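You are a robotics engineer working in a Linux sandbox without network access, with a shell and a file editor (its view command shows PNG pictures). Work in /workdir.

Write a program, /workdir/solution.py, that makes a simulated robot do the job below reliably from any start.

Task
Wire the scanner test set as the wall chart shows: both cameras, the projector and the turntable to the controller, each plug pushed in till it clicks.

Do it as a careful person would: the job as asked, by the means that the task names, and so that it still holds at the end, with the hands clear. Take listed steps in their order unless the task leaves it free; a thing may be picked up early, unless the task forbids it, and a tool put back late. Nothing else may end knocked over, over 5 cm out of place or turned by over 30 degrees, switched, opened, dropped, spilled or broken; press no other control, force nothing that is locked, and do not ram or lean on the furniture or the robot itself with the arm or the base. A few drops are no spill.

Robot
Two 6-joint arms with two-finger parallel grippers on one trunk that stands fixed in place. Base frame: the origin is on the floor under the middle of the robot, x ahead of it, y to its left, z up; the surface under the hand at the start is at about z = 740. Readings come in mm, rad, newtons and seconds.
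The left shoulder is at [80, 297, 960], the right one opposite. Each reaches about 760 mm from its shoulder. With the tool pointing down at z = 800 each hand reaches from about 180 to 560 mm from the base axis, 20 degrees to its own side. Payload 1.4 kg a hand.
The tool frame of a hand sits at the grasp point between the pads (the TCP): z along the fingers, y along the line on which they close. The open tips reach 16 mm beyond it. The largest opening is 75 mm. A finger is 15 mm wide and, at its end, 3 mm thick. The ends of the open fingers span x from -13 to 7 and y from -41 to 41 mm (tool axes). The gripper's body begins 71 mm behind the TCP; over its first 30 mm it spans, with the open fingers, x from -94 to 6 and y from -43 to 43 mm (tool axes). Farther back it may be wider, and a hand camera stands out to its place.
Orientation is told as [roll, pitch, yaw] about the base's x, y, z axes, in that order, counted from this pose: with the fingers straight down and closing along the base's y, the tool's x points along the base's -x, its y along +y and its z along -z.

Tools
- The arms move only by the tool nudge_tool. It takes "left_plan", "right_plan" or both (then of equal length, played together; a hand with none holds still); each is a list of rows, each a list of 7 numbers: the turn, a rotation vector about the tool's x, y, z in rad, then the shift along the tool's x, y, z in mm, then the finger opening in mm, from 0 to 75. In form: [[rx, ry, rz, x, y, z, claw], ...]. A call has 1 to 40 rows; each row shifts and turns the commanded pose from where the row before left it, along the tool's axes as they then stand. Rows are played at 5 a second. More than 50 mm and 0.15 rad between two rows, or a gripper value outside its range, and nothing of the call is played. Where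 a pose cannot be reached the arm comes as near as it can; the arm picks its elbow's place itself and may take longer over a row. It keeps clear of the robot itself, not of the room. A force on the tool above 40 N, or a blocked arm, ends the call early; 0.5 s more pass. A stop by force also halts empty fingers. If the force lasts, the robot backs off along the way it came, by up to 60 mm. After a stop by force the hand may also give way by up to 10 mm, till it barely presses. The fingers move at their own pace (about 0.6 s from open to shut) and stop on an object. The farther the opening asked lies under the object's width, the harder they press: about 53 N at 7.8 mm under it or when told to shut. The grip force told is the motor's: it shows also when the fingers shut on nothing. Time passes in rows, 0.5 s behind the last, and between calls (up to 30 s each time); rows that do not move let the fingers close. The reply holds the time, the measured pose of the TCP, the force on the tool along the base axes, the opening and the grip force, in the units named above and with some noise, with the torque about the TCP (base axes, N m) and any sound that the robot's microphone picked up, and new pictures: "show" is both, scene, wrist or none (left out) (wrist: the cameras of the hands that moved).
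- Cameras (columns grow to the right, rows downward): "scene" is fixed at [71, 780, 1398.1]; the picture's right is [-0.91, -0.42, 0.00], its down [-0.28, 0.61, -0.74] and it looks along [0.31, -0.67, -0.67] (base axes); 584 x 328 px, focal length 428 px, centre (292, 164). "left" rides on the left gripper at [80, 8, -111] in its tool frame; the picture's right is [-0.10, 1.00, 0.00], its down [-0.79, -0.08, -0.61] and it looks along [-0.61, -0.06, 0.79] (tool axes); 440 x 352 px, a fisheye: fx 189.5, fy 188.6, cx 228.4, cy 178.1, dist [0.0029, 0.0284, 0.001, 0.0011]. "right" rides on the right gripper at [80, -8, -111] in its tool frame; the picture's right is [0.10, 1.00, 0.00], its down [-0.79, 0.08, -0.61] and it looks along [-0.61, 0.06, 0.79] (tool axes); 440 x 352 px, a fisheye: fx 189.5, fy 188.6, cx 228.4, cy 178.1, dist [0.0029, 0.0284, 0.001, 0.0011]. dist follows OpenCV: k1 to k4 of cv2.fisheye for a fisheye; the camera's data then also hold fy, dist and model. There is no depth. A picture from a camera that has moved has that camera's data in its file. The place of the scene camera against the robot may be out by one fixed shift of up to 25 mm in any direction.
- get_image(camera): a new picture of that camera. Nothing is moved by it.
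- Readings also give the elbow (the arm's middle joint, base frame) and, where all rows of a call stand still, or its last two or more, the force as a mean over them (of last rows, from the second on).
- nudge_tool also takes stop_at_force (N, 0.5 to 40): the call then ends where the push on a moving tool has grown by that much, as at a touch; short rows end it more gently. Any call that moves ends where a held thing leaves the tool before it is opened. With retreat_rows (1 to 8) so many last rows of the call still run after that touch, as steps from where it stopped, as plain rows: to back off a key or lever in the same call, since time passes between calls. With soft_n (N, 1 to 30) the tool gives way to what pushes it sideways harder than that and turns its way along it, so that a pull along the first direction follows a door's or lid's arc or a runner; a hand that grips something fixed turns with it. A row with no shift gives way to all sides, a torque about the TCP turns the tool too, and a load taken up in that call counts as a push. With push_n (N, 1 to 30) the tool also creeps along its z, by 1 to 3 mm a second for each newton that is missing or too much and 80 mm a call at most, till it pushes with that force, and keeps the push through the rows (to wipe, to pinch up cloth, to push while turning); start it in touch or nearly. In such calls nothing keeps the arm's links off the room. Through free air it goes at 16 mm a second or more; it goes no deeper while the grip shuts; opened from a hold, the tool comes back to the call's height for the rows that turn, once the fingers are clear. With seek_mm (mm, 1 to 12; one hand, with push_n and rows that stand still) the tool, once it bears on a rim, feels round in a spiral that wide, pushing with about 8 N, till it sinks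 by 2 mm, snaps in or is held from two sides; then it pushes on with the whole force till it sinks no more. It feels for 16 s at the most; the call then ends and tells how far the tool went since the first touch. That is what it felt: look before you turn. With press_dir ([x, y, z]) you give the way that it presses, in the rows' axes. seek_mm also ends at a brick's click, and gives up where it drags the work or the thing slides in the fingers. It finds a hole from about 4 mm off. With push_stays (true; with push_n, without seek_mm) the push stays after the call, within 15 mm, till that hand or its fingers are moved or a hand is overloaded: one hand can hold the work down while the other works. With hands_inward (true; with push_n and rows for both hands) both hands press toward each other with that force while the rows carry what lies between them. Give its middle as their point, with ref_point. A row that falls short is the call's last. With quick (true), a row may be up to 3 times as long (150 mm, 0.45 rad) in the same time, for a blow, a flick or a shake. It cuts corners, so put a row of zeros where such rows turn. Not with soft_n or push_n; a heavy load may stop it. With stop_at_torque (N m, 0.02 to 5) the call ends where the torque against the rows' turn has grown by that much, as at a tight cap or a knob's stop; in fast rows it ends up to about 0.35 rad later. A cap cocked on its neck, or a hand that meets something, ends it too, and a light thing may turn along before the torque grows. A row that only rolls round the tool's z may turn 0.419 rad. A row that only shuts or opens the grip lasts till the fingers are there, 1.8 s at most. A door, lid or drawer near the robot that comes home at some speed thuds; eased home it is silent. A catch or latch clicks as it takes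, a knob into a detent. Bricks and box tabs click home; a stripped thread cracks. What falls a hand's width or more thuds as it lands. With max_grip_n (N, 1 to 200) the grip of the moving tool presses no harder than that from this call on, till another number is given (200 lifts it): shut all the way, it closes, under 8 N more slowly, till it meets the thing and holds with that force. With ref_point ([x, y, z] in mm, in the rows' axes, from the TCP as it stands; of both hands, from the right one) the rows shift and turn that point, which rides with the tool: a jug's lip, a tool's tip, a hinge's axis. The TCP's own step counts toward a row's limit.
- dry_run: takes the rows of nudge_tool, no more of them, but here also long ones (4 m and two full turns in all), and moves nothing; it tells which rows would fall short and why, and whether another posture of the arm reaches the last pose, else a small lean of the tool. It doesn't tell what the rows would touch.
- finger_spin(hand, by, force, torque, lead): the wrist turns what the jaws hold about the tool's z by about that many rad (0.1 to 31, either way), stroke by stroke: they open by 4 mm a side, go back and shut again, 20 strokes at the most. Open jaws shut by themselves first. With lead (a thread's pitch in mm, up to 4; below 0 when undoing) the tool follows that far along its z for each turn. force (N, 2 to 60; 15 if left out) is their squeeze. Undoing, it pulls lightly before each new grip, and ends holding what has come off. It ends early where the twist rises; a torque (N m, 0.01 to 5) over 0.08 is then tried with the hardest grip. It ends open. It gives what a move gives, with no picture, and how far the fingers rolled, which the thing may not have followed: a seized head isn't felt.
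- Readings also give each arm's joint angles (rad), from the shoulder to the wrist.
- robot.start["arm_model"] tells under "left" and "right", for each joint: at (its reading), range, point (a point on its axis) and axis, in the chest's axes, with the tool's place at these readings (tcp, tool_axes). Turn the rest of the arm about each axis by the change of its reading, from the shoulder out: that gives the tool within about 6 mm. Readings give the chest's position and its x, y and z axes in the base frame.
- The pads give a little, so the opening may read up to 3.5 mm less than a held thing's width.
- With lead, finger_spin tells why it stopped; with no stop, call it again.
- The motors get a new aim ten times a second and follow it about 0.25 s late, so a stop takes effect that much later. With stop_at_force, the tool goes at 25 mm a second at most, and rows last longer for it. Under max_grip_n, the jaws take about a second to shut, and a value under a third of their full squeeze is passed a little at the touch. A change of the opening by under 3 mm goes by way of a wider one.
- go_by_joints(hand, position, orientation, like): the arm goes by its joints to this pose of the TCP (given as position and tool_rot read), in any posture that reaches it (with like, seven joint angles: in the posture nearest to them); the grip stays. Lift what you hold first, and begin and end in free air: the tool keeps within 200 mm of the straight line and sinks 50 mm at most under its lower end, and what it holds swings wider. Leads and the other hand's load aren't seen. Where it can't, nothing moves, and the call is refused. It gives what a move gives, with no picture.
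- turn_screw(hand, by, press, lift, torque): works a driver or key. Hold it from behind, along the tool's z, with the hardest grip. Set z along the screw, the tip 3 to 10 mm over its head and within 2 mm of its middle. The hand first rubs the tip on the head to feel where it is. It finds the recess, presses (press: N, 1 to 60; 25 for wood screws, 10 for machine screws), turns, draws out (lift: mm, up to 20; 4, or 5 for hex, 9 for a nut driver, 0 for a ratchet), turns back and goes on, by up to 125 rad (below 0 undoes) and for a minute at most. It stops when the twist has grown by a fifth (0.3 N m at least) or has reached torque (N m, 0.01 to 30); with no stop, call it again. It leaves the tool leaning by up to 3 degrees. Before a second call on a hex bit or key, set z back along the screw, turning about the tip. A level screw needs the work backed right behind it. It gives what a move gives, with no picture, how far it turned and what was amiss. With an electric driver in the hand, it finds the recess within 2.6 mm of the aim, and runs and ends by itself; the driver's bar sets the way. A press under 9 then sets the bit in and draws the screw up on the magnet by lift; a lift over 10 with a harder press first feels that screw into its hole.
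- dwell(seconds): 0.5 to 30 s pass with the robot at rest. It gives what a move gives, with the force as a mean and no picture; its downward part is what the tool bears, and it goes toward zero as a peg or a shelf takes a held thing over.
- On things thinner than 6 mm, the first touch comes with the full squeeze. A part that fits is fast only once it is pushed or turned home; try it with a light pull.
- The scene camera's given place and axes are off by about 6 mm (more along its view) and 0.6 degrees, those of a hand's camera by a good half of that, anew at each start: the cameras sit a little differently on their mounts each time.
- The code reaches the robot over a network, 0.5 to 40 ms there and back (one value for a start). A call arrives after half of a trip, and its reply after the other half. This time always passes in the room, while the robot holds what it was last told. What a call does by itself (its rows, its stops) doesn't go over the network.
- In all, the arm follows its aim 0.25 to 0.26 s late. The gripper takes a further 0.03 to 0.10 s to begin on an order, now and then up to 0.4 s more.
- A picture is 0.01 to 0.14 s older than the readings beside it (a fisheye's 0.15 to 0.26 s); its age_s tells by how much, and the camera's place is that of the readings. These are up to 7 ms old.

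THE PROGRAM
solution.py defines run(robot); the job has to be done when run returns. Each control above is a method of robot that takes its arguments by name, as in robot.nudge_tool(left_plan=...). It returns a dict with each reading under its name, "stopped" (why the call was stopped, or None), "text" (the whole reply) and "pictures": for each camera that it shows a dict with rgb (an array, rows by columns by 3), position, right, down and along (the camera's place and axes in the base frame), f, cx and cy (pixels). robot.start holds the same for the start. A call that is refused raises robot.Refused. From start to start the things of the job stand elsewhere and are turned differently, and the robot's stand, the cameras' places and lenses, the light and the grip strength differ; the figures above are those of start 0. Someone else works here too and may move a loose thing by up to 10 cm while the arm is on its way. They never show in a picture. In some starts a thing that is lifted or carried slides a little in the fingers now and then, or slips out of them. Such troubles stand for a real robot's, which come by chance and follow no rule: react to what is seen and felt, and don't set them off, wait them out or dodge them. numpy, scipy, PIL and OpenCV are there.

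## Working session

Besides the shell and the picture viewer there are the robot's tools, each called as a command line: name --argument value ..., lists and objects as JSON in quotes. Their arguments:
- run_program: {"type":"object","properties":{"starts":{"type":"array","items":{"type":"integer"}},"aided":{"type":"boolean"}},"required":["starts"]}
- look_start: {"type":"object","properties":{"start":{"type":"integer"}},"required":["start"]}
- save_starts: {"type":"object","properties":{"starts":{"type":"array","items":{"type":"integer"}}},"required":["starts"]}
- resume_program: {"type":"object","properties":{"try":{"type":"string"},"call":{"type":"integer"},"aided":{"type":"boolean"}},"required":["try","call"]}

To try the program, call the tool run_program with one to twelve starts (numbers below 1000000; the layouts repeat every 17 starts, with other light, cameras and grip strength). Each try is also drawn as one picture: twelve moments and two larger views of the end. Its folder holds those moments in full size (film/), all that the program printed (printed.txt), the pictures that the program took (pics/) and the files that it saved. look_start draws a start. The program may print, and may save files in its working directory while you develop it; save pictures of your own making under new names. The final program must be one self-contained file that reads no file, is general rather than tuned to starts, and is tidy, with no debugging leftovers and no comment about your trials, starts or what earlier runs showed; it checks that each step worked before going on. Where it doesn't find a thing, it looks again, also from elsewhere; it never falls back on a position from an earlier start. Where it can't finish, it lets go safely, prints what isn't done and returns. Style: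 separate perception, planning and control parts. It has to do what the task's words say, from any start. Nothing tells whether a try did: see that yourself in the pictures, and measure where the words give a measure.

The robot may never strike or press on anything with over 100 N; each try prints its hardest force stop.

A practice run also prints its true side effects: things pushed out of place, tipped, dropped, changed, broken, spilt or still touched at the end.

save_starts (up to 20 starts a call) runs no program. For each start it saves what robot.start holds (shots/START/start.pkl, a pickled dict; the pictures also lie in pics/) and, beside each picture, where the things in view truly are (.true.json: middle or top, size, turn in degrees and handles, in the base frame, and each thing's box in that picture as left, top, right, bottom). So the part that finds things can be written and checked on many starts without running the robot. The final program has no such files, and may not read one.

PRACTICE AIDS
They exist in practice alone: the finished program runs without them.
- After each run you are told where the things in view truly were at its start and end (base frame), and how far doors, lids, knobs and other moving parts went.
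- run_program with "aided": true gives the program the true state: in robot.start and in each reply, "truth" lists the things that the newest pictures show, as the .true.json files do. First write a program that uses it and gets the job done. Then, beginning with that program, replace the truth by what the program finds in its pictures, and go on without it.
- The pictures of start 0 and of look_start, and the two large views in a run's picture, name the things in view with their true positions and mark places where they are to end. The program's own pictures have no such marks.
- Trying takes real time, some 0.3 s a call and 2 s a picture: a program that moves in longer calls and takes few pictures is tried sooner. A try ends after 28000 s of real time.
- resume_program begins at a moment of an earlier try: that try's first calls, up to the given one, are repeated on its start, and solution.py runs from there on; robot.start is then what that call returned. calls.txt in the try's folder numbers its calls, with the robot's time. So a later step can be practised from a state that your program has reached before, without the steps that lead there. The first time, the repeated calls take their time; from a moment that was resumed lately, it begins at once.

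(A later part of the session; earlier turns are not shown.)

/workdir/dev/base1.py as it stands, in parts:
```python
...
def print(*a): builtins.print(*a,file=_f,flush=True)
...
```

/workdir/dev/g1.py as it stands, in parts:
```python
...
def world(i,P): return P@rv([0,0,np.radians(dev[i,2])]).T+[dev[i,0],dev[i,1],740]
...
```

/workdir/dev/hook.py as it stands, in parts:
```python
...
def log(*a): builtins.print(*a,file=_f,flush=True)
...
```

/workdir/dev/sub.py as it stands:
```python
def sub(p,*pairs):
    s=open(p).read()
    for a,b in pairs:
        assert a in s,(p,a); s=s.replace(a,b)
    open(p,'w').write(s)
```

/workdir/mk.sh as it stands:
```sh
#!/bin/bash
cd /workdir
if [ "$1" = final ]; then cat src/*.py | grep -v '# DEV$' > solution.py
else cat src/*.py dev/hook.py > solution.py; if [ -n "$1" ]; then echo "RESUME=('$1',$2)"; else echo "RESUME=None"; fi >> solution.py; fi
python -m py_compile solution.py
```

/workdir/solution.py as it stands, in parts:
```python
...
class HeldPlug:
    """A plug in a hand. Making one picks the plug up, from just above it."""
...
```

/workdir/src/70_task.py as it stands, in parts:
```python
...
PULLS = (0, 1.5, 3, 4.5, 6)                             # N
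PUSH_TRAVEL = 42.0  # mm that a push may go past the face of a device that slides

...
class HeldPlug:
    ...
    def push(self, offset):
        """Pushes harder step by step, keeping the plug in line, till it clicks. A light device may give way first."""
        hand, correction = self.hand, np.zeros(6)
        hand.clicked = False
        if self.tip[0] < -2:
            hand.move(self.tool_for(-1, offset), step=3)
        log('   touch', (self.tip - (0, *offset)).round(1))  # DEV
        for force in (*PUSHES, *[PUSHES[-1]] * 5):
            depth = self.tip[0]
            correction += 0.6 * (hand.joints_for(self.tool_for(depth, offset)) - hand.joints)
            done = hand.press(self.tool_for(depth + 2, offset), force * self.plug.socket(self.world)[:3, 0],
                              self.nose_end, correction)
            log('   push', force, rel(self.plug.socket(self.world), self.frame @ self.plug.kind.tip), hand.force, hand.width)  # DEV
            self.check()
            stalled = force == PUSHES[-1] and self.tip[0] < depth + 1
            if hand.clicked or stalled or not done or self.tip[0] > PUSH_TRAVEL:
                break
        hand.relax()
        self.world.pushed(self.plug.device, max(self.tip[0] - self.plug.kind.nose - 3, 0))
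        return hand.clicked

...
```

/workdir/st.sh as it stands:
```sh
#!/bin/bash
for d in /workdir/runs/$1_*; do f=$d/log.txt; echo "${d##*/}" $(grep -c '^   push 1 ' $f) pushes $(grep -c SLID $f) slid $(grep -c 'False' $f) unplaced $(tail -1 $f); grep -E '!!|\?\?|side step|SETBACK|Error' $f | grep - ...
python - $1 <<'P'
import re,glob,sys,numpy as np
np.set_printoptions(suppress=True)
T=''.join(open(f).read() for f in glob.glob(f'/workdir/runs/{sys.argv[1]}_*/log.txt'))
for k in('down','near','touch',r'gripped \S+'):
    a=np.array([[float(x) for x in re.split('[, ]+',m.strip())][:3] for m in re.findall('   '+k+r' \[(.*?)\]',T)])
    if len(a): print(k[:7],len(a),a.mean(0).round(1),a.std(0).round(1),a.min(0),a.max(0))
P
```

run_program --starts '[78,82,83,84,85,86,87,88]' --aided true

```text
start 78: the program ran to its end; ended at 368 s after 349 calls; force stops 0; side effects: none; picture: runs/026_start78/film.png
truly, at the start (base frame, mm): green data lead middle [234.0, 235.0, 743.0]; green data plug middle [324.0, 65.0, 748.0], turned -93.0 degrees; green data plug middle [339.0, 396.0, 748.0], turned -93.0 degrees; grey trigger lead middle [297.0, 208.0, 744.0]; grey trigger plug middle [354.0, 135.0, 748.0], turned -95.0 degrees; grey trigger plug middle [367.0, 270.0, 748.0], turned -95.0 degrees; red drive lead middle [309.0, -92.0, 744.0]; red drive plug middle [387.0, -43.0, 748.0], turned -105.0 degrees; red drive plug middle [352.0, -174.0, 748.0], turned -105.0 degrees; green data lead middle [289.0, -156.0, 743.0]; green data plug middle [388.0, 9.0, 748.0], turned -91.0 degrees; green data plug middle [385.0, -323.0, 748.0], turned -91.0 degrees; fringe projector middle [507.0, 300.0, 795.0], turned -93.0 degrees; red camera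 middle [509.0, 415.0, 795.0], turned -90.0 degrees; scan controller middle [516.0, 76.0, 784.0], turned -90.0 degrees; small turntable middle [518.0, -146.0, 787.0], turned -97.0 degrees
truly, at the end (base frame, mm): green data lead middle [339.0, 260.0, 759.0]; green data plug middle [445.0, 104.0, 780.0], turned -90.0 degrees; green data plug middle [439.0, 415.0, 780.0], turned -91.0 degrees; grey trigger lead middle [377.0, 232.0, 776.0]; grey trigger plug middle [444.0, 161.0, 780.0], turned -91.0 degrees; grey trigger plug middle [434.0, 303.0, 781.0], turned -92.0 degrees; red drive lead middle [379.0, -70.0, 773.0]; red drive plug middle [443.0, -8.0, 780.0], turned -91.0 degrees; red drive plug middle [446.0, -137.0, 780.0], turned -97.0 degrees; green data lead middle [344.0, -114.0, 757.0]; green data plug middle [445.0, 48.0, 780.0], turned -90.0 degrees; green data plug middle [436.0, -283.0, 780.0], turned -92.0 degrees; red camera middle [509.0, 415.0, 795.0], turned -90.0 degrees; fringe projector middle [507.0, 300.0, 795.0], turned -93.0 degrees; black camera middle [506.0, -286.0, 795.0], turned -93.0 degrees; camera lens middle [340.0, -665.0, 765.0], turned -90.0 degrees
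All eight plugs are home.

start 82: the program ran to its end; ended at 357 s after 319 calls; force stops 0; side effects: none; picture: runs/026_start82/film.png
truly, at the start (base frame, mm): green data lead middle [256.0, 202.0, 741.0]; green data plug middle [324.0, 23.0, 748.0], turned -99.0 degrees; green data plug middle [381.0, 349.0, 748.0], turned -100.0 degrees; grey trigger lead middle [367.0, 150.0, 744.0]; grey trigger plug middle [450.0, 106.0, 748.0], turned -71.0 degrees; grey trigger plug middle [406.0, 235.0, 748.0], turned -71.0 degrees; red drive lead middle [343.0, -152.0, 744.0]; red drive plug middle [389.0, -71.0, 748.0], turned -77.0 degrees; red drive plug middle [420.0, -204.0, 748.0], turned -77.0 degrees; green data lead middle [326.0, -133.0, 743.0]; green data plug middle [457.0, 9.0, 748.0], turned -103.0 degrees; green data plug middle [387.0, -316.0, 748.0], turned -102.0 degrees; fringe projector middle [574.0, 224.0, 795.0], turned -92.0 degrees; scan controller middle [569.0, 23.0, 784.0], turned -85.0 degrees; small turntable middle [572.0, -186.0, 787.0], turned -92.0 degrees; red camera middle [578.0, 382.0, 795.0], turned -90.0 degrees
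truly, at the end (base frame, mm): green data lead middle [411.0, 211.0, 758.0]; green data plug middle [496.0, 44.0, 780.0], turned -85.0 degrees; green data plug middle [508.0, 382.0, 780.0], turned -90.0 degrees; grey trigger lead middle [430.0, 163.0, 776.0]; grey trigger plug middle [489.0, 100.0, 780.0], turned -85.0 degrees; grey trigger plug middle [501.0, 226.0, 781.0], turned -92.0 degrees; red drive lead middle [435.0, -126.0, 773.0]; red drive plug middle [505.0, -67.0, 780.0], turned -85.0 degrees; red drive plug middle [500.0, -184.0, 780.0], turned -91.0 degrees; green data lead middle [407.0, -180.0, 758.0]; green data plug middle [501.0, -11.0, 780.0], turned -85.0 degrees; green data plug middle [508.0, -340.0, 780.0], turned -89.0 degrees; red camera middle [578.0, 382.0, 795.0], turned -90.0 degrees; black camera middle [579.0, -340.0, 795.0], turned -90.0 degrees; fringe projector middle [574.0, 224.0, 795.0], turned -92.0 degrees; small turntable middle [572.0, -186.0, 787.0], turned -92.0 degrees
All eight plugs are home.

start 83: the program ran to its end; ended at 340 s after 319 calls; force stops 0; side effects: none; picture: runs/026_start83/film.png
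truly, at the start (base frame, mm): green data lead middle [297.0, 220.0, 743.0]; green data plug middle [396.0, 55.0, 748.0], turned -90.0 degrees; green data plug middle [394.0, 387.0, 748.0], turned -90.0 degrees; grey trigger lead middle [330.0, 240.0, 744.0]; grey trigger plug middle [373.0, 157.0, 748.0], turned -106.0 degrees; grey trigger plug middle [411.0, 288.0, 748.0], turned -106.0 degrees; red drive lead middle [304.0, -148.0, 744.0]; red drive plug middle [351.0, -67.0, 748.0], turned -77.0 degrees; red drive plug middle [381.0, -200.0, 748.0], turned -77.0 degrees; green data lead middle [268.0, -145.0, 743.0]; green data plug middle [414.0, -18.0, 748.0], turned -108.0 degrees; green data plug middle [309.0, -333.0, 748.0], turned -108.0 degrees; fringe projector middle [515.0, 235.0, 795.0], turned -89.0 degrees; scan controller middle [521.0, 24.0, 784.0], turned -92.0 degrees; small turntable middle [503.0, -175.0, 787.0], turned -90.0 degrees; red camera middle [522.0, 364.0, 795.0], turned -90.0 degrees
truly, at the end (base frame, mm): green data lead middle [347.0, 210.0, 759.0]; green data plug middle [451.0, 54.0, 780.0], turned -92.0 degrees; green data plug middle [451.0, 364.0, 780.0], turned -90.0 degrees; grey trigger lead middle [381.0, 171.0, 774.0]; grey trigger plug middle [451.0, 110.0, 780.0], turned -91.0 degrees; grey trigger plug middle [442.0, 234.0, 780.0], turned -89.0 degrees; red drive lead middle [373.0, -114.0, 774.0]; red drive plug middle [446.0, -58.0, 780.0], turned -92.0 degrees; red drive plug middle [431.0, -176.0, 780.0], turned -89.0 degrees; green data lead middle [362.0, -172.0, 757.0]; green data plug middle [450.0, -3.0, 780.0], turned -91.0 degrees; green data plug middle [458.0, -341.0, 780.0], turned -89.0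 degrees; red camera middle [522.0, 364.0, 795.0], turned -90.0 degrees; black camera middle [529.0, -340.0, 795.0], turned -90.0 degrees; fringe projector middle [515.0, 235.0, 795.0], turned -89.0 degrees; small turntable middle [503.0, -175.0, 787.0], turned -90.0 degrees
All eight plugs are home.

start 84: the program ran to its end; ended at 357 s after 328 calls; force stops 0; side effects: none; picture: runs/026_start84/film.png
truly, at the start (base frame, mm): green data lead middle [269.0, 87.0, 743.0]; green data plug middle [378.0, -73.0, 748.0], turned -86.0 degrees; green data plug middle [356.0, 259.0, 748.0], turned -86.0 degrees; grey trigger lead middle [394.0, 127.0, 744.0]; grey trigger plug middle [464.0, 66.0, 748.0], turned -84.0 degrees; grey trigger plug middle [450.0, 202.0, 748.0], turned -84.0 degrees; red drive lead middle [340.0, -239.0, 744.0]; red drive plug middle [413.0, -182.0, 748.0], turned -99.0 degrees; red drive plug middle [392.0, -316.0, 748.0], turned -99.0 degrees; green data lead middle [322.0, -289.0, 743.0]; green data plug middle [424.0, -125.0, 748.0], turned -91.0 degrees; green data plug middle [417.0, -457.0, 748.0], turned -91.0 degrees; fringe projector middle [566.0, 133.0, 795.0], turned -87.0 degrees; scan controller middle [572.0, -84.0, 784.0], turned -90.0 degrees; small turntable middle [578.0, -302.0, 787.0], turned -90.0 degrees; red camera middle [573.0, 273.0, 795.0], turned -80.0 degrees
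truly, at the end (base frame, mm): green data lead middle [397.0, 95.0, 759.0]; green data plug middle [501.0, -56.0, 780.0], turned -90.0 degrees; green data plug middle [504.0, 261.0, 780.0], turned -80.0 degrees; grey trigger lead middle [431.0, 62.0, 773.0]; grey trigger plug middle [499.0, 0.0, 780.0], turned -89.0 degrees; grey trigger plug middle [494.0, 128.0, 780.0], turned -87.0 degrees; red drive lead middle [439.0, -236.0, 775.0]; red drive plug middle [499.0, -168.0, 780.0], turned -90.0 degrees; red drive plug middle [506.0, -303.0, 780.0], turned -89.0 degrees; green data lead middle [406.0, -278.0, 758.0]; green data plug middle [501.0, -112.0, 780.0], turned -90.0 degrees; green data plug middle [502.0, -443.0, 780.0], turned -90.0 degrees; black camera middle [573.0, -442.0, 795.0], turned -90.0 degrees; small turntable middle [578.0, -302.0, 787.0], turned -90.0 degrees; red camera middle [573.0, 273.0, 795.0], turned -80.0 degrees; fringe projector middle [566.0, 133.0, 795.0], turned -87.0 degrees
grey plug for LIGHT on the controller: it slid in the fingers
All eight plugs are home.

start 85: the program ran to its end; ended at 363 s after 324 calls; force stops 0; side effects: none; picture: runs/026_start85/film.png
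truly, at the start (base frame, mm): green data lead middle [253.0, 310.0, 743.0]; green data plug middle [355.0, 146.0, 748.0], turned -89.0 degrees; green data plug middle [347.0, 478.0, 748.0], turned -89.0 degrees; grey trigger lead middle [347.0, 279.0, 744.0]; grey trigger plug middle [410.0, 210.0, 748.0], turned -91.0 degrees; grey trigger plug middle [411.0, 346.0, 748.0], turned -91.0 degrees; red drive lead middle [310.0, -44.0, 744.0]; red drive plug middle [371.0, 26.0, 748.0], turned -88.0 degrees; red drive plug middle [375.0, -110.0, 748.0], turned -88.0 degrees; green data lead middle [235.0, -33.0, 743.0]; green data plug middle [370.0, 104.0, 748.0], turned -104.0 degrees; green data plug middle [290.0, -218.0, 748.0], turned -104.0 degrees; small turntable middle [525.0, -97.0, 787.0], turned -85.0 degrees; fringe projector middle [524.0, 327.0, 795.0], turned -96.0 degrees; scan controller middle [520.0, 127.0, 784.0], turned -89.0 degrees; black camera middle [529.0, -240.0, 795.0], turned -90.0 degrees
truly, at the end (base frame, mm): green data lead middle [353.0, 325.0, 758.0]; green data plug middle [450.0, 155.0, 780.0], turned -89.0 degrees; green data plug middle [442.0, 482.0, 780.0], turned -101.0 degrees; grey trigger lead middle [384.0, 275.0, 773.0]; grey trigger plug middle [447.0, 210.0, 780.0], turned -89.0 degrees; grey trigger plug middle [452.0, 334.0, 779.0], turned -96.0 degrees; red drive lead middle [391.0, -34.0, 775.0]; red drive plug middle [449.0, 42.0, 780.0], turned -89.0 degrees; red drive plug middle [453.0, -103.0, 780.0], turned -85.0 degrees; green data lead middle [362.0, -72.0, 758.0]; green data plug middle [450.0, 98.0, 780.0], turned -89.0 degrees; green data plug middle [458.0, -240.0, 780.0], turned -89.0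 degrees; red camera middle [511.0, 469.0, 795.0], turned -101.0 degrees; fringe projector middle [524.0, 327.0, 795.0], turned -96.0 degrees; black camera middle [529.0, -240.0, 795.0], turned -90.0 degrees; camera lens middle [340.0, -615.0, 765.0], turned -90.0 degrees
All eight plugs are home.

start 86: the program ran to its end; ended at 348 s after 315 calls; force stops 0; side effects: none; picture: runs/026_start86/film.png
truly, at the start (base frame, mm): green data lead middle [308.0, 272.0, 743.0]; green data plug middle [402.0, 103.0, 748.0], turned -91.0 degrees; green data plug middle [410.0, 435.0, 748.0], turned -91.0 degrees; grey trigger lead middle [365.0, 214.0, 744.0]; grey trigger plug middle [450.0, 176.0, 748.0], turned -67.0 degrees; grey trigger plug middle [397.0, 302.0, 748.0], turned -67.0 degrees; red drive lead middle [368.0, -68.0, 744.0]; red drive plug middle [448.0, -21.0, 748.0], turned -107.0 degrees; red drive plug middle [408.0, -152.0, 748.0], turned -107.0 degrees; green data lead middle [280.0, -128.0, 743.0]; green data plug middle [336.0, 56.0, 748.0], turned -76.0 degrees; green data plug middle [416.0, -266.0, 748.0], turned -76.0 degrees; fringe projector middle [558.0, 290.0, 795.0], turned -91.0 degrees; small turntable middle [563.0, -126.0, 787.0], turned -89.0 degrees; red camera middle [557.0, 429.0, 795.0], turned -92.0 degrees; scan controller middle [568.0, 73.0, 784.0], turned -86.0 degrees
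truly, at the end (base frame, mm): green data lead middle [399.0, 262.0, 758.0]; green data plug middle [496.0, 96.0, 780.0], turned -86.0 degrees; green data plug middle [486.0, 431.0, 780.0], turned -92.0 degrees; grey trigger lead middle [426.0, 219.0, 775.0]; grey trigger plug middle [490.0, 151.0, 780.0], turned -86.0 degrees; grey trigger plug middle [486.0, 291.0, 780.0], turned -91.0 degrees; red drive lead middle [429.0, -72.0, 773.0]; red drive plug middle [502.0, -16.0, 780.0], turned -87.0 degrees; red drive plug middle [491.0, -128.0, 780.0], turned -88.0 degrees; green data lead middle [382.0, -103.0, 758.0]; green data plug middle [500.0, 40.0, 780.0], turned -86.0 degrees; green data plug middle [490.0, -246.0, 780.0], turned -92.0 degrees; red camera middle [557.0, 429.0, 795.0], turned -92.0 degrees; fringe projector middle [558.0, 290.0, 795.0], turned -91.0 degrees; black camera middle [561.0, -249.0, 795.0], turned -93.0 degrees; camera lens middle [390.0, -665.0, 765.0], turned -90.0 degrees
All eight plugs are home.

start 87: the program ran to its end; ended at 329 s after 290 calls; force stops 0; side effects: none; picture: runs/026_start87/film.png
truly, at the start (base frame, mm): green data lead middle [344.0, 263.0, 743.0]; green data plug middle [430.0, 90.0, 748.0], turned -94.0 degrees; green data plug middle [455.0, 421.0, 748.0], turned -94.0 degrees; grey trigger lead middle [368.0, 186.0, 744.0]; grey trigger plug middle [446.0, 135.0, 748.0], turned -77.0 degrees; grey trigger plug middle [414.0, 267.0, 748.0], turned -77.0 degrees; red drive lead middle [361.0, -68.0, 744.0]; red drive plug middle [441.0, -21.0, 748.0], turned -107.0 degrees; red drive plug middle [403.0, -151.0, 748.0], turned -107.0 degrees; green data lead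 middle [304.0, -129.0, 743.0]; green data plug middle [376.0, 50.0, 748.0], turned -81.0 degrees; green data plug middle [427.0, -278.0, 748.0], turned -81.0 degrees; scan controller middle [566.0, 73.0, 784.0], turned -85.0 degrees; fringe projector middle [573.0, 283.0, 795.0], turned -89.0 degrees; small turntable middle [572.0, -149.0, 787.0], turned -82.0 degrees; red camera middle [572.0, 411.0, 795.0], turned -87.0 degrees
truly, at the end (base frame, mm): green data lead middle [396.0, 246.0, 758.0]; green data plug middle [494.0, 95.0, 780.0], turned -85.0 degrees; green data plug middle [502.0, 407.0, 780.0], turned -87.0 degrees; grey trigger lead middle [430.0, 215.0, 774.0]; grey trigger plug middle [487.0, 150.0, 780.0], turned -85.0 degrees; grey trigger plug middle [501.0, 282.0, 780.0], turned -89.0 degrees; red drive lead middle [441.0, -94.0, 776.0]; red drive plug middle [502.0, -17.0, 780.0], turned -84.0 degrees; red drive plug middle [500.0, -160.0, 780.0], turned -82.0 degrees; green data lead middle [406.0, -132.0, 757.0]; green data plug middle [499.0, 39.0, 780.0], turned -85.0 degrees; green data plug middle [504.0, -299.0, 780.0], turned -91.0 degrees; red camera middle [572.0, 411.0, 795.0], turned -87.0 degrees; fringe projector middle [573.0, 283.0, 795.0], turned -89.0 degrees; black camera middle [575.0, -301.0, 795.0], turned -92.0 degrees; camera lens middle [390.0, -665.0, 765.0], turned -90.0 degrees
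All eight plugs are home.

start 88: the program ran to its end; ended at 417 s after 381 calls; force stops 0; side effects: none; picture: runs/026_start88/film.png
truly, at the start (base frame, mm): green data lead middle [280.0, 108.0, 743.0]; green data plug middle [404.0, -40.0, 748.0], turned -81.0 degrees; green data plug middle [352.0, 288.0, 748.0], turned -81.0 degrees; grey trigger lead middle [297.0, 57.0, 744.0]; grey trigger plug middle [377.0, 9.0, 748.0], turned -73.0 degrees; grey trigger plug middle [340.0, 141.0, 748.0], turned -73.0 degrees; red drive lead middle [345.0, -250.0, 744.0]; red drive plug middle [418.0, -192.0, 748.0], turned -98.0 degrees; red drive plug middle [398.0, -326.0, 748.0], turned -98.0 degrees; green data lead middle [266.0, -307.0, 743.0]; green data plug middle [328.0, -125.0, 748.0], turned -78.0 degrees; green data plug middle [397.0, -450.0, 748.0], turned -78.0 degrees; small turntable middle [513.0, -295.0, 787.0], turned -94.0 degrees; fringe projector middle [513.0, 147.0, 795.0], turned -82.0 degrees; black camera middle [510.0, -436.0, 795.0], turned -97.0 degrees; scan controller middle [529.0, -80.0, 784.0], turned -90.0 degrees
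truly, at the end (base frame, mm): green data lead middle [348.0, 96.0, 759.0]; green data plug middle [458.0, -52.0, 780.0], turned -90.0 degrees; green data plug middle [448.0, 269.0, 780.0], turned -73.0 degrees; grey trigger lead middle [384.0, 63.0, 774.0]; grey trigger plug middle [456.0, 3.0, 780.0], turned -88.0 degrees; grey trigger plug middle [442.0, 136.0, 780.0], turned -82.0 degrees; red drive lead middle [383.0, -223.0, 774.0]; red drive plug middle [457.0, -164.0, 780.0], turned -90.0 degrees; red drive plug middle [441.0, -289.0, 780.0], turned -95.0 degrees; green data lead middle [361.0, -271.0, 758.0]; green data plug middle [458.0, -108.0, 780.0], turned -90.0 degrees; green data plug middle [458.0, -438.0, 780.0], turned -92.0 degrees; small turntable middle [513.0, -295.0, 787.0], turned -94.0 degrees; red camera middle [515.0, 290.0, 795.0], turned -73.0 degrees; black camera middle [529.0, -441.0, 795.0], turned -92.0 degrees; fringe projector middle [513.0, 147.0, 795.0], turned -82.0 degrees
green plug for CAM B on the black camera: it slid in the fingers
green plug for CAM B on the black camera: it slid in the fingers
All eight plugs are home.
```

```bash
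cd /workdir; awk '/== green plug for CAM B on the black/{p=1} /== (red|grey)|CAM A on/{p=0} p' runs/026_start88/log.txt | grep -v -E '^  look|seated\?' | cut -c1-170 | head -90; ./st.sh 026
```

```text
== green plug for CAM B on the black camera 386,-456,14 call 276
   locate 386,-456,14 [(0.89, '389,-449,-5')]
   locate 389,-449,-5 [(0.88, '389,-449,-4')]
   follow 0.83 [2.9, 0.1, -1.1, 1.0, -0.3, 0.6]
   down [2.2, -0.3, 1.8] [-3.4  2.8  3.3]
   gripped 17.2 [-3.2, 0.0, -0.6, 0.0, 0.3, 0.0] est [-27.3, -22.4, -33.0, 0.7, -0.3, 3.1] true [-27.4, -23.1, -32.0, 0.0, 0.0, 3.0]
   tip [-21.4, 0.2, 0.3, -0.0, 0.2, -0.2] true [-21.2, -1.3, 0.0, 0.0, 0.0, -1.0] 
   near [-5.2 -1.8 -0.4]
   tip [-5.3, 2.3, -0.7, 0.2, -0.2, 0.4] true [-5.3, 1.2, 0.0, 0.0, 0.0, -0.0] 
   touch [-1.2 -2.3 -0.2]
   push 1 [-0.2, -1.7, -0.3, -0.1, 0.3, -0.6] [-6.7  1.2  1.8] 17.2
   push 2 [0.4, -1.3, -0.1, -0.2, 0.1, -0.2] [-8.2  1.7  2.7] 17.2
   push 3 [0.5, -0.9, -0.0, -0.3, 0.1, 0.0] [-9.2  1.2  2.6] 17.2
   push 4.5 [1.1, -0.4, 0.3, -0.2, -0.0, 0.0] [-8.4  0.5  1.5] 17.2
   push 7 [1.7, -0.5, 0.9, -0.1, -0.2, -0.1] [-12.4   1.6   2.1] 17.2
   push 9 [2.5, 0.2, 1.1, 0.0, -0.3, -0.1] [-15.4   3.1   3.8] 17.2
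   push 11 [3.4, 0.4, 1.1, 0.2, -0.2, -0.1] [-20.2   3.4   4.4] 17.2
   push 12.5 [3.8, 0.7, 0.8, 0.2, -0.2, -0.1] [-22.5   4.4   4.7] 17.2
   push 14 [4.6, 0.8, 0.7, 0.2, -0.3, -0.1] [-22.8   4.1   1.9] 17.2
   !! 308 stopped in row 1 (right hand): the arm was blocked; the commanded pose is now the measured one None
   push 15.5 [15.7, -2.8, 2.3, -1.1, -1.5, 0.3] [ 1.9 -0.5 -1.9] 17.2
   tip [-3.3, 2.4, 2.6, -1.1, -2.0, -4.1] true [-2.8, 2.4, 2.5, -0.0, -1.0, -5.0] 
   anchor moved 312 [2.4, -1.5, 1.8, -0.4, -0.3, 0.3]
   near [-5.1 -1.3 -0.5]
   tip [-14.6, -1.9, -18.2, 0.0, 26.6, -0.3] true [-5.5, -2.6, -0.5, 0.0, 1.0, -1.0] SLID
   SETBACK it slid in the fingers
== green plug for CAM B on the black camera 390,-452,-5 call 319
   locate 390,-452,-5 [(0.8, '396,-457,-11')]
   follow 0.73 [1.1, -0.8, -0.3, 3.6, -0.3, -2.1]
   down [1.6, 0.2, 0.2] [-3.5  3.6  1.9]
   gripped 17.2 [-4.3, 0.0, -2.1, 0.0, 0.7, 0.0] est [-42.7, -25.1, -32.2, 3.3, -0.6, -11.6] true [-40.6, -25.5, -32.5, 0.1, 1.0, -12.0]
   tip [-19.8, -1.2, 2.0, 0.3, 0.3, -0.2] true [-18.5, -1.6, 1.5, 0.0, 1.0, -0.0] 
   near [-4.6 -2.2  0.3]
   tip [-7.3, -2.0, 0.1, -0.2, 2.4, -0.4] true [-2.5, -2.0, 0.0, 0.0, 0.0, -0.0] SLID
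   SETBACK it slid in the fingers
== green plug for CAM B on the black camera 395,-457,-14 call 339
   locate 395,-457,-14 [(0.85, '399,-456,-13')]
   follow 0.86 [1.3, -0.5, -0.8, -1.2, -0.6, 0.3]
   down [-1.1, -1.6, 0.2] [-1.3 -1.1  5.6]
   gripped 17.2 [-0.2, 0.0, -0.8, 0.0, -0.2, 0.0] est [-40.7, -24.4, -32.4, -1.5, -0.5, -11.3] true [-39.4, -24.9, -32.0, 0.0, 0.0, -11.0]
   tip [-19.7, -0.6, 2.2, 0.2, -0.2, -0.2] true [-18.5, -1.6, 2.0, 0.0, 0.0, -0.0] 
   near [-6.2 -2.1 -1. ]
   tip [-7.6, -2.2, 4.6, 0.1, -1.4, -0.3] true [-3.5, -1.0, 0.5, 0.0, 1.0, -0.0] 
   near [-5.2 -1.8 -0.1]
   tip [-1.5, 1.1, -2.8, 0.1, 1.6, 0.1] true [-0.6, 1.1, -3.0, 0.0, 2.0, -0.0] 
   touch [-1.5  1.1 -2.8]
   push 1 [0.8, 0.7, 1.2, -0.1, -0.6, 0.3] [ 5.2 -0.7 -2.6] 17.2
   push 2 [2.6, 0.6, 0.7, 0.1, -0.5, -0.0] [-6.8  2.3  1.3] 17.2
   push 3 [3.9, 0.7, 0.4, 0.4, -0.1, -0.2] [-10.5   1.7   2. ] 17.2
   push 4.5 [4.7, 0.6, 0.7, 0.1, -0.2, 0.1] [-10.1   2.8   3.3] 17.2
   push 7 [8.4, 0.7, 1.2, -0.1, -0.5, 0.4] [-14.2   4.3   2.1] 17.2
   push 9 [10.3, 1.2, 1.6, 0.2, -0.5, 0.1] [-17.6   3.6   3.5] 17.2
   !! 364 None snap
   push 11 [15.4, 1.0, 1.9, 0.5, -0.3, 0.1] [-17.8   3.6   2.1] 17.2
real 549 cpu 30
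026_start78 8 pushes 0 slid 0 unplaced real 494 cpu 22
026_start82 8 pushes 0 slid 0 unplaced real 467 cpu 22
026_start83 8 pushes 0 slid 0 unplaced real 451 cpu 20
026_start84 9 pushes 1 slid 0 unplaced real 478 cpu 21
   SETBACK it slid in the fingers
026_start85 8 pushes 0 slid 0 unplaced real 472 cpu 25
026_start86 8 pushes 0 slid 0 unplaced real 470 cpu 24
026_start87 8 pushes 0 slid 0 unplaced real 449 cpu 24
   !! 243 stopped in row 1 (left hand): the arm was blocked; 
026_start88 9 pushes 2 slid 0 unplaced real 549 cpu 30
   !! 308 stopped in row 1 (right hand): the arm was blocked; 
   SETBACK it slid in the fingers
   SETBACK it slid in the fingers
down 74 [ 0.3 -0.2  0.5] [1.3 1.2 0.7] [-2.9 -2.7 -1.4] [3.4 2.1 2.1]
near 69 [-6.   0.  -0.7] [0.9 1.  0.9] [-8.2 -2.2 -2.7] [-4.   2.8  2. ]
touch 66 [-1.6 -0.  -0.6] [1.  0.8 1. ] [-3.9 -2.8 -2.8] [0.8 1.4 2. ]
gripped 74 [-0.7  0.  -0.4] [1.2 0.  0.6] [-4.3  0.  -2.1] [1.6 0.  1.1]
```

```bash
cd /workdir && cat > dev/p1.py <<'E'
import glob,re,ast,numpy as np
np.set_printoptions(suppress=True,linewidth=200)
P=[]
for d in sorted(glob.glob('runs/*/log.txt')):
    if d[5:8]<'019': continue
    cur=None;tip=None
    for l in open(d):
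        if l.startswith('=='): name=l[3:].split(' call')[0];n=0
        if l.startswith('   tip'):
            tip=re.findall(r'\[.*?\]',l)
            if cur and 'after' not in cur: cur['after']=tip[-1]
        if l.startswith('   touch'):
            cur=dict(run=d[5:-8],name=name,n=n,touch=np.array(l.split('[')[1].split(']')[0].split(),float),tip=tip,d=[],ok=False);P.append(cur);n+=1
        if l.startswith('   push'): cur['d'].append(ast.literal_eval(re.findall(r'\[.*?\]',l)[0])[0])
        if 'snap' in l and cur: cur['ok']=True
print(len(P),sum(p['ok'] for p in P))
for p in P:
    d=p['d']
    if not p['ok'] or (len(d)>5 and d[5]<5.2):
        e=np.array(ast.literal_eval(p['tip'][-1]))-ast.literal_eval(p['tip'][0])
        print(p['run'],p['name'][:5],p['name'].split('the ')[1][:9],p['n'],p['ok'],'touch',p['touch'],'err',e[:3].round(1),d,'' if p['ok'] else p.get('after'))
for c in('green','grey','red'):
    for k in(4,5,6): print(c,k,np.percentile([p['d'][k] for p in P if p['ok'] and len(p['d'])>k and p['name'].startswith(c)],[0,2,10,50]).round(1))
T=np.array([p['touch'] for p in P if p['ok']]);print(np.percentile(abs(T[:,1:]),[50,80,90,95,99],axis=0).T)
E
python dev/p1.py
```

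```text
316 303
019_start39 grey  controlle 0 True touch [-2.3  0.9 -1.3] err [-1.4  0.4  1. ] [0.5, 0.6, 0.8, 1.8, 2.7, 3.4, 3.7, 8.7, 13.5] 
019_start48 grey  projector 0 True touch [-2.3  0.5 -1.2] err [0.  1.  0.2] [-0.9, 0.0, 1.3, 1.7, 2.6, 4.1, 5.8, 7.2, 11.5] 
019_start50 grey  controlle 0 True touch [-2.2 -0.9 -2. ] err [-2.5 -0.4  1.4] [2.3, 2.8, 3.2, 3.2, 4.2, 4.8, 5.3, 6.3, 6.4, 7.0, 8.2, 18.3] 
019_start54 green black cam 0 False touch [-1.7 -1.2 -0.9] err [ 1.3 -0.9  0.9] [-1.1, -1.1, -0.8, -0.4, 0.6, 1.2, 2.0, 2.5, 3.5, 14.7] [-2.8, 3.4, 3.0, -0.1, -2.0, -6.0]
019_start54 green black cam 1 False touch [15.5  0.   0. ] err [-18.3   6.1   0.1] [17.9, 17.9, 18.3, 18.9, 19.9, 20.9, 23.9, 24.2, 24.7, 25.2, 25.8] [-0.8, 4.4, 0.5, 0.1, 1.0, -6.0]
019_start60 grey  projector 0 True touch [-2.   2.1 -1.1] err [ 2.2 -0.9 -0.6] [-1.9, -0.1, 0.2, 0.9, 2.8, 4.9, 9.7] 
022_start111 grey  projector 0 True touch [-1.1  1.3 -1.6] err [1.9 0.3 0.2] [-0.6, -0.6, 0.2, 1.0, 2.5, 4.3, 6.4, 10.9] 
022_start113 grey  controlle 0 True touch [-2.  -1.5 -0.9] err [ 0.8 -0.8 -1.1] [-0.9, -0.4, 0.0, 0.4, 1.1, 2.2, 2.6, 3.0, 13.6] 
024_start65 grey  controlle 0 False touch [-2.2 -0.4 -1.2] err [-1.4 -1.5  4.5] [1.4, 1.4, 1.7, 2.4, 3.4, 4.0, 4.6, 5.1, 5.6, 6.4, 6.8] [-0.3, -1.6, 3.2, -0.0, -13.0, 0.0]
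024_start65 grey  controlle 1 False touch [-2.2 -0.  -1.2] err [-1.4 -0.1  3.5] [-0.6, 1.3, 2.1, 4.4, 6.0, 6.0, 7.0, 7.9, 9.1, 10.3, 11.1] [4.4, -1.0, 0.2, 0.1, -13.0, 1.0]
024_start65 grey  controlle 2 False touch [6.2 0.  0. ] err [-1.8 -1.   4.2] [6.1, 5.3, 5.5, 5.9, 6.9, 7.6, 8.4, 8.7, 9.7, 10.1, 11.0] [5.4, -0.5, 0.2, -0.0, -13.0, 0.0]
024_start65 grey  controlle 3 False touch [-2.4  0.8 -1.9] err [-2.7 -0.4  4.1] [1.8, 2.0, 2.5, 2.9, 3.9, 4.5, 5.3, 5.7, 6.3, 6.7, 12.2] [3.5, -0.9, 0.7, 0.4, -14.0, 3.0]
024_start65 green controlle 0 False touch [-2.6  0.6 -1.9] err [-0.1 -0.7  0. ] [1.8, 1.5, 1.8, 2.2, 3.0, 3.9, 4.7, 5.4, 6.1, 6.6, 7.2] [0.4, -3.6, 0.0, 0.0, 0.0, -1.0]
024_start65 green controlle 1 False touch [-1.9  0.5 -1.8] err [ 2.1 -1.1  0.4] [-0.6, 1.0, 2.0, 3.8, 7.9, 10.1, 9.5] [9.5, -0.4, 0.0, 0.0, 0.0, 0.0]
024_start65 green red camer 0 False touch [-2.  -0.3 -2.1] err [0.7 0.  0.4] [-0.4, -0.6, -0.4, -0.1, 0.9, 1.5, 2.3, 2.8, 3.3, 5.9, 6.4] [-0.5, 2.0, -0.5, -0.0, 1.0, 1.0]
024_start69 red p controlle 0 True touch [-2.4  1.3 -1.8] err [ 1.4 -0.5  0.1] [-1.0, 0.0, 0.8, 2.2, 3.4, 5.0, 6.6, 11.5] 
024_start69 green controlle 0 False touch [-0.5 -2.4  0.9] err [ 1.  -1.  -0.2] [0.1, -0.5, 0.8, 1.1, 1.8, 2.6, 3.7, 4.6, 5.5, 6.0, 6.5] [0.1, -3.3, -4.5, -0.0, 1.0, 0.0]
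024_start73 grey  projector 0 True touch [-1.4 -0.7 -0.6] err [-1.7  1.2  1.6] [1.6, 1.9, 2.1, 3.1, 3.8, 4.4, 4.9, 5.4, 5.8, 6.2, 6.9] 
024_start75 grey  projector 0 True touch [-2.7 -1.   0.2] err [ 2.9 -0.6 -0.9] [-2.1, -1.2, -0.2, 0.7, 2.5, 4.2, 8.6] 
025_start116 red p controlle 0 True touch [-1.6  0.6 -0.9] err [-1.  -1.8  1.7] [-1.4, 1.6, 2.2, 3.0, 3.7, 4.0, 4.9, 6.4, 14.7] 
025_start77 grey  projector 0 True touch [-1.4  1.4  0.1] err [ 2.  -1.6 -0.4] [-1.2, 0.6, 0.9, 2.2, 3.5, 4.7, 9.8] 
025_start79 red p turntable 0 True touch [-1.6 -0.7 -1.2] err [ 1.4 -0.9  0.6] [-0.5, -0.0, 1.1, 1.9, 3.3, 5.1, 7.2, 11.7] 
025_start80 green controlle 0 False touch [-1.2 -0.  -0.4] err [-1.6 -1.1  0.8] [1.0, 1.3, 1.7, 2.3, 2.8, 3.7, 4.4, 4.7, 5.4, 5.7, 6.4] [0.5, -1.5, -1.0, 0.0, 0.0, -1.0]
026_start84 grey  controlle 0 False touch [-2.4  1.  -2.1] err [-1.3  0.  -0.1] [1.2, 2.2, 2.7, 3.3, 4.1, 4.8, 5.6, 6.1, 6.8, 7.2, 7.9] [-0.5, -2.5, -2.0, 0.0, 0.0, -1.0]
026_start84 grey  controlle 1 True touch [-1.3  0.3 -2.5] err [0.2 0.1 1.2] [-0.9, -0.0, 0.5, 0.6, 2.5, 5.0, 6.7, 7.9, 12.7] 
026_start85 grey  projector 0 True touch [-2.5  1.  -1.3] err [1.  0.3 0.2] [-1.5, -1.1, -0.0, 0.5, 2.7, 5.1, 10.4] 
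026_start86 red p turntable 0 True touch [-2.2 -0.2 -1.1] err [ 1.9 -0.7  0.3] [-0.8, -0.5, 0.8, 1.5, 3.4, 5.1, 10.1] 
026_start88 green black cam 0 False touch [-1.2 -2.3 -0.2] err [ 0.  -1.1  0.7] [-0.2, 0.4, 0.5, 1.1, 1.7, 2.5, 3.4, 3.8, 4.6, 15.7] [-2.8, 2.4, 2.5, -0.0, -1.0, -5.0]
green 4 [1.5 4.  6.3 8.5]
green 5 [ 6.5  8.   8.6 10.4]
green 6 [ 9.   9.8 10.5 12.6]
grey 4 [1.1 2.5 3.1 4.7]
grey 5 [2.2 3.7 4.8 6.6]
grey 6 [2.6 4.2 6.9 8.6]
red 4 [3.1 3.2 3.8 5.2]
red 5 [4.  5.  5.6 6.7]
red 6 [4.9 6.8 7.4 8.7]
[[0.5   1.1   1.3   1.6   2.1  ]
 [0.8   1.4   1.78  1.99  2.598]]
```

```bash
cd /workdir && cat > /tmp/e.py <<'E'
exec(open('/workdir/dev/sub.py').read())
sub('src/70_task.py',
('''PUSH_TRAVEL = 42.0 ''','''ENTRY_PUSH = 11     # N; a nose that is not well in by then bears on the socket's rim
PUSH_TRAVEL = 42.0 '''),
('''            if hand.clicked or stalled or not done or self.tip[0] > PUSH_TRAVEL:
''','''            on_rim = force >= ENTRY_PUSH and self.tip[0] < 0.6 * self.plug.kind.nose
            if hand.clicked or stalled or on_rim or not done or self.tip[0] > PUSH_TRAVEL:
'''))
E
python /tmp/e.py && ./mk.sh 026_start88 276 && grep -n -A8 'def pushed' src/40_world.py
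```

```text
108:    def pushed(self, name, way):
109-        """Allows for a push having slid a device back, by at least this way."""
110-        self.frames[name] = self.frames[name] @ pose((way, 0, 0))
111-        self.loosen(name, (8, 4, 0.08))
112-
113-    def blockers(self):
114-        return [(frame, DEVICES[name].box) for name, frame in self.frames.items()]
115-
116-    def observe(self, view, side, joints, blockers=()):
```

resume_program --try "026_start88" --call 276 --aided true

```text
start 88: the program ran to its end; ended at 344 s after 39 calls; force stops 0; side effects: none; picture: runs/027_start88/film.png
truly, at the start (base frame, mm): green data lead middle [280.0, 108.0, 743.0]; green data plug middle [404.0, -40.0, 748.0], turned -81.0 degrees; green data plug middle [352.0, 288.0, 748.0], turned -81.0 degrees; grey trigger lead middle [297.0, 57.0, 744.0]; grey trigger plug middle [377.0, 9.0, 748.0], turned -73.0 degrees; grey trigger plug middle [340.0, 141.0, 748.0], turned -73.0 degrees; red drive lead middle [345.0, -250.0, 744.0]; red drive plug middle [418.0, -192.0, 748.0], turned -98.0 degrees; red drive plug middle [398.0, -326.0, 748.0], turned -98.0 degrees; green data lead middle [266.0, -307.0, 743.0]; green data plug middle [328.0, -125.0, 748.0], turned -78.0 degrees; green data plug middle [397.0, -450.0, 748.0], turned -78.0 degrees; small turntable middle [513.0, -295.0, 787.0], turned -94.0 degrees; fringe projector middle [513.0, 147.0, 795.0], turned -82.0 degrees; black camera middle [510.0, -436.0, 795.0], turned -97.0 degrees; scan controller middle [529.0, -80.0, 784.0], turned -90.0 degrees
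truly, at the end (base frame, mm): green data lead middle [348.0, 96.0, 759.0]; green data plug middle [458.0, -52.0, 780.0], turned -90.0 degrees; green data plug middle [448.0, 269.0, 780.0], turned -73.0 degrees; grey trigger lead middle [384.0, 63.0, 774.0]; grey trigger plug middle [456.0, 3.0, 780.0], turned -88.0 degrees; grey trigger plug middle [442.0, 136.0, 780.0], turned -82.0 degrees; red drive lead middle [383.0, -223.0, 774.0]; red drive plug middle [457.0, -164.0, 780.0], turned -90.0 degrees; red drive plug middle [441.0, -289.0, 780.0], turned -95.0 degrees; green data lead middle [347.0, -262.0, 758.0]; green data plug middle [458.0, -108.0, 780.0], turned -90.0 degrees; green data plug middle [440.0, -428.0, 780.0], turned -97.0 degrees; black camera middle [510.0, -436.0, 795.0], turned -97.0 degrees; small turntable middle [513.0, -295.0, 787.0], turned -94.0 degrees; red camera middle [515.0, 290.0, 795.0], turned -73.0 degrees; fringe projector middle [513.0, 147.0, 795.0], turned -82.0 degrees
```

```bash
cd /workdir && grep -v -E '^  look|seated\?' runs/027_start88/log.txt | cut -c1-130 | sed -n 7,40p; ./mk.sh final; awk 'length>120' solution.py | wc -l; grep -c -E '# DEV|pickle|truth|log\(\x27|open\(' solution.py; python -m pyflakes solution.py 2>&1 | head; cp solution.py dev/final_b.py; wc -l solution.py; sed -n 1,30p solution.py
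```

```text
   near [-4.7  0.3 -0.2]
   tip [-4.8, 1.2, 0.8, 0.1, -0.2, -0.0] true [-4.2, 0.3, 0.0, 0.0, 0.0, -0.0] 
   touch [-0.3 -0.4 -0. ]
   push 1 [1.6, 0.4, 0.4, 0.2, 0.0, -0.0] [-6.9  2.2  2.7] 17.2
   push 2 [3.4, 0.7, 0.7, -0.1, -0.1, 0.0] [-9.2  3.   4.1] 17.2
   push 3 [5.4, 0.5, 0.6, -0.0, 0.0, 0.1] [-8.6  3.6  2.5] 17.2
   push 4.5 [7.4, 0.8, 1.0, 0.1, -0.2, 0.1] [-11.    4.2   3.7] 17.2
   push 7 [9.4, 1.3, 1.3, 0.1, -0.3, 0.3] [-16.8   4.3   4.3] 17.2
   push 9 [11.9, 1.6, 1.7, 0.1, -0.4, 0.3] [-16.4   4.9   3.9] 17.2
   !! 298 None snap
   push 11 [15.5, 1.0, 1.9, 0.2, -0.4, 0.2] [-22.9   6.4   6.9] 17.2
real 378 cpu 5
0
3
python3.13: No module named pyflakes
1607 solution.py
import collections
import contextlib
import itertools

import cv2
import numpy as np
from scipy.optimize import least_squares, linear_sum_assignment
from scipy.sparse import coo_matrix
from scipy.sparse.csgraph import dijkstra
from scipy.spatial.transform import Rotation


# ============================================================================
# Geometry. Poses are 4 x 4 matrices in mm; a twist is [shift (3), turn (3)].
# ============================================================================

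def pose(shift=(0, 0, 0), turn=(0, 0, 0)):
    """Pose, or stack of poses, from shifts and rotation vectors."""
    shift, turn = np.broadcast_arrays(np.asarray(shift, float), np.asarray(turn, float))
    out = np.zeros(shift.shape[:-1] + (4, 4))
    out[..., :3, :3] = Rotation.from_rotvec(turn.copy()).as_matrix()
    out[..., :3, 3] = shift
    out[..., 3, 3] = 1
    return out


def pose_from_axes(origin, axes):
    u, _, v = np.linalg.svd(np.transpose(axes))
    out = pose(origin)
    out[:3, :3] = u @ vgrep: warning: stray \ before x
```

```bash
cd /workdir && grep -n -E '# DEV|pickle|truth|open\(' dev/final_b.py | cut -c1-110; ./mk.sh && cat >> solution.py <<'E'
_lu,_pu=HeldPlug.line_up,HeldPlug.push;_MISSED={}
def _off(s,o):
    k=s.cell.plugs.index(s.plug)
    return o if k in _MISSED else ((4.5,0),(0,4.5),(-4.5,0),(0,-4.5))[(k+int(s.world.frames['controller'][1,3]>50))%4]
def _push(s,o):
    o=_off(s,o);_MISSED[s.cell.plugs.index(s.plug)]=1;return _pu(s,o)
HeldPlug.line_up=lambda s,o:_lu(s,_off(s,o));HeldPlug.push=_push
E
```

```text
741:    def in_the_open(places):
750:    spots = spots[in_the_open(spots)]
767:                    if sighting.score > PLUG_SCORE_LIMIT and in_the_open(sighting.frame[None])[0])
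```

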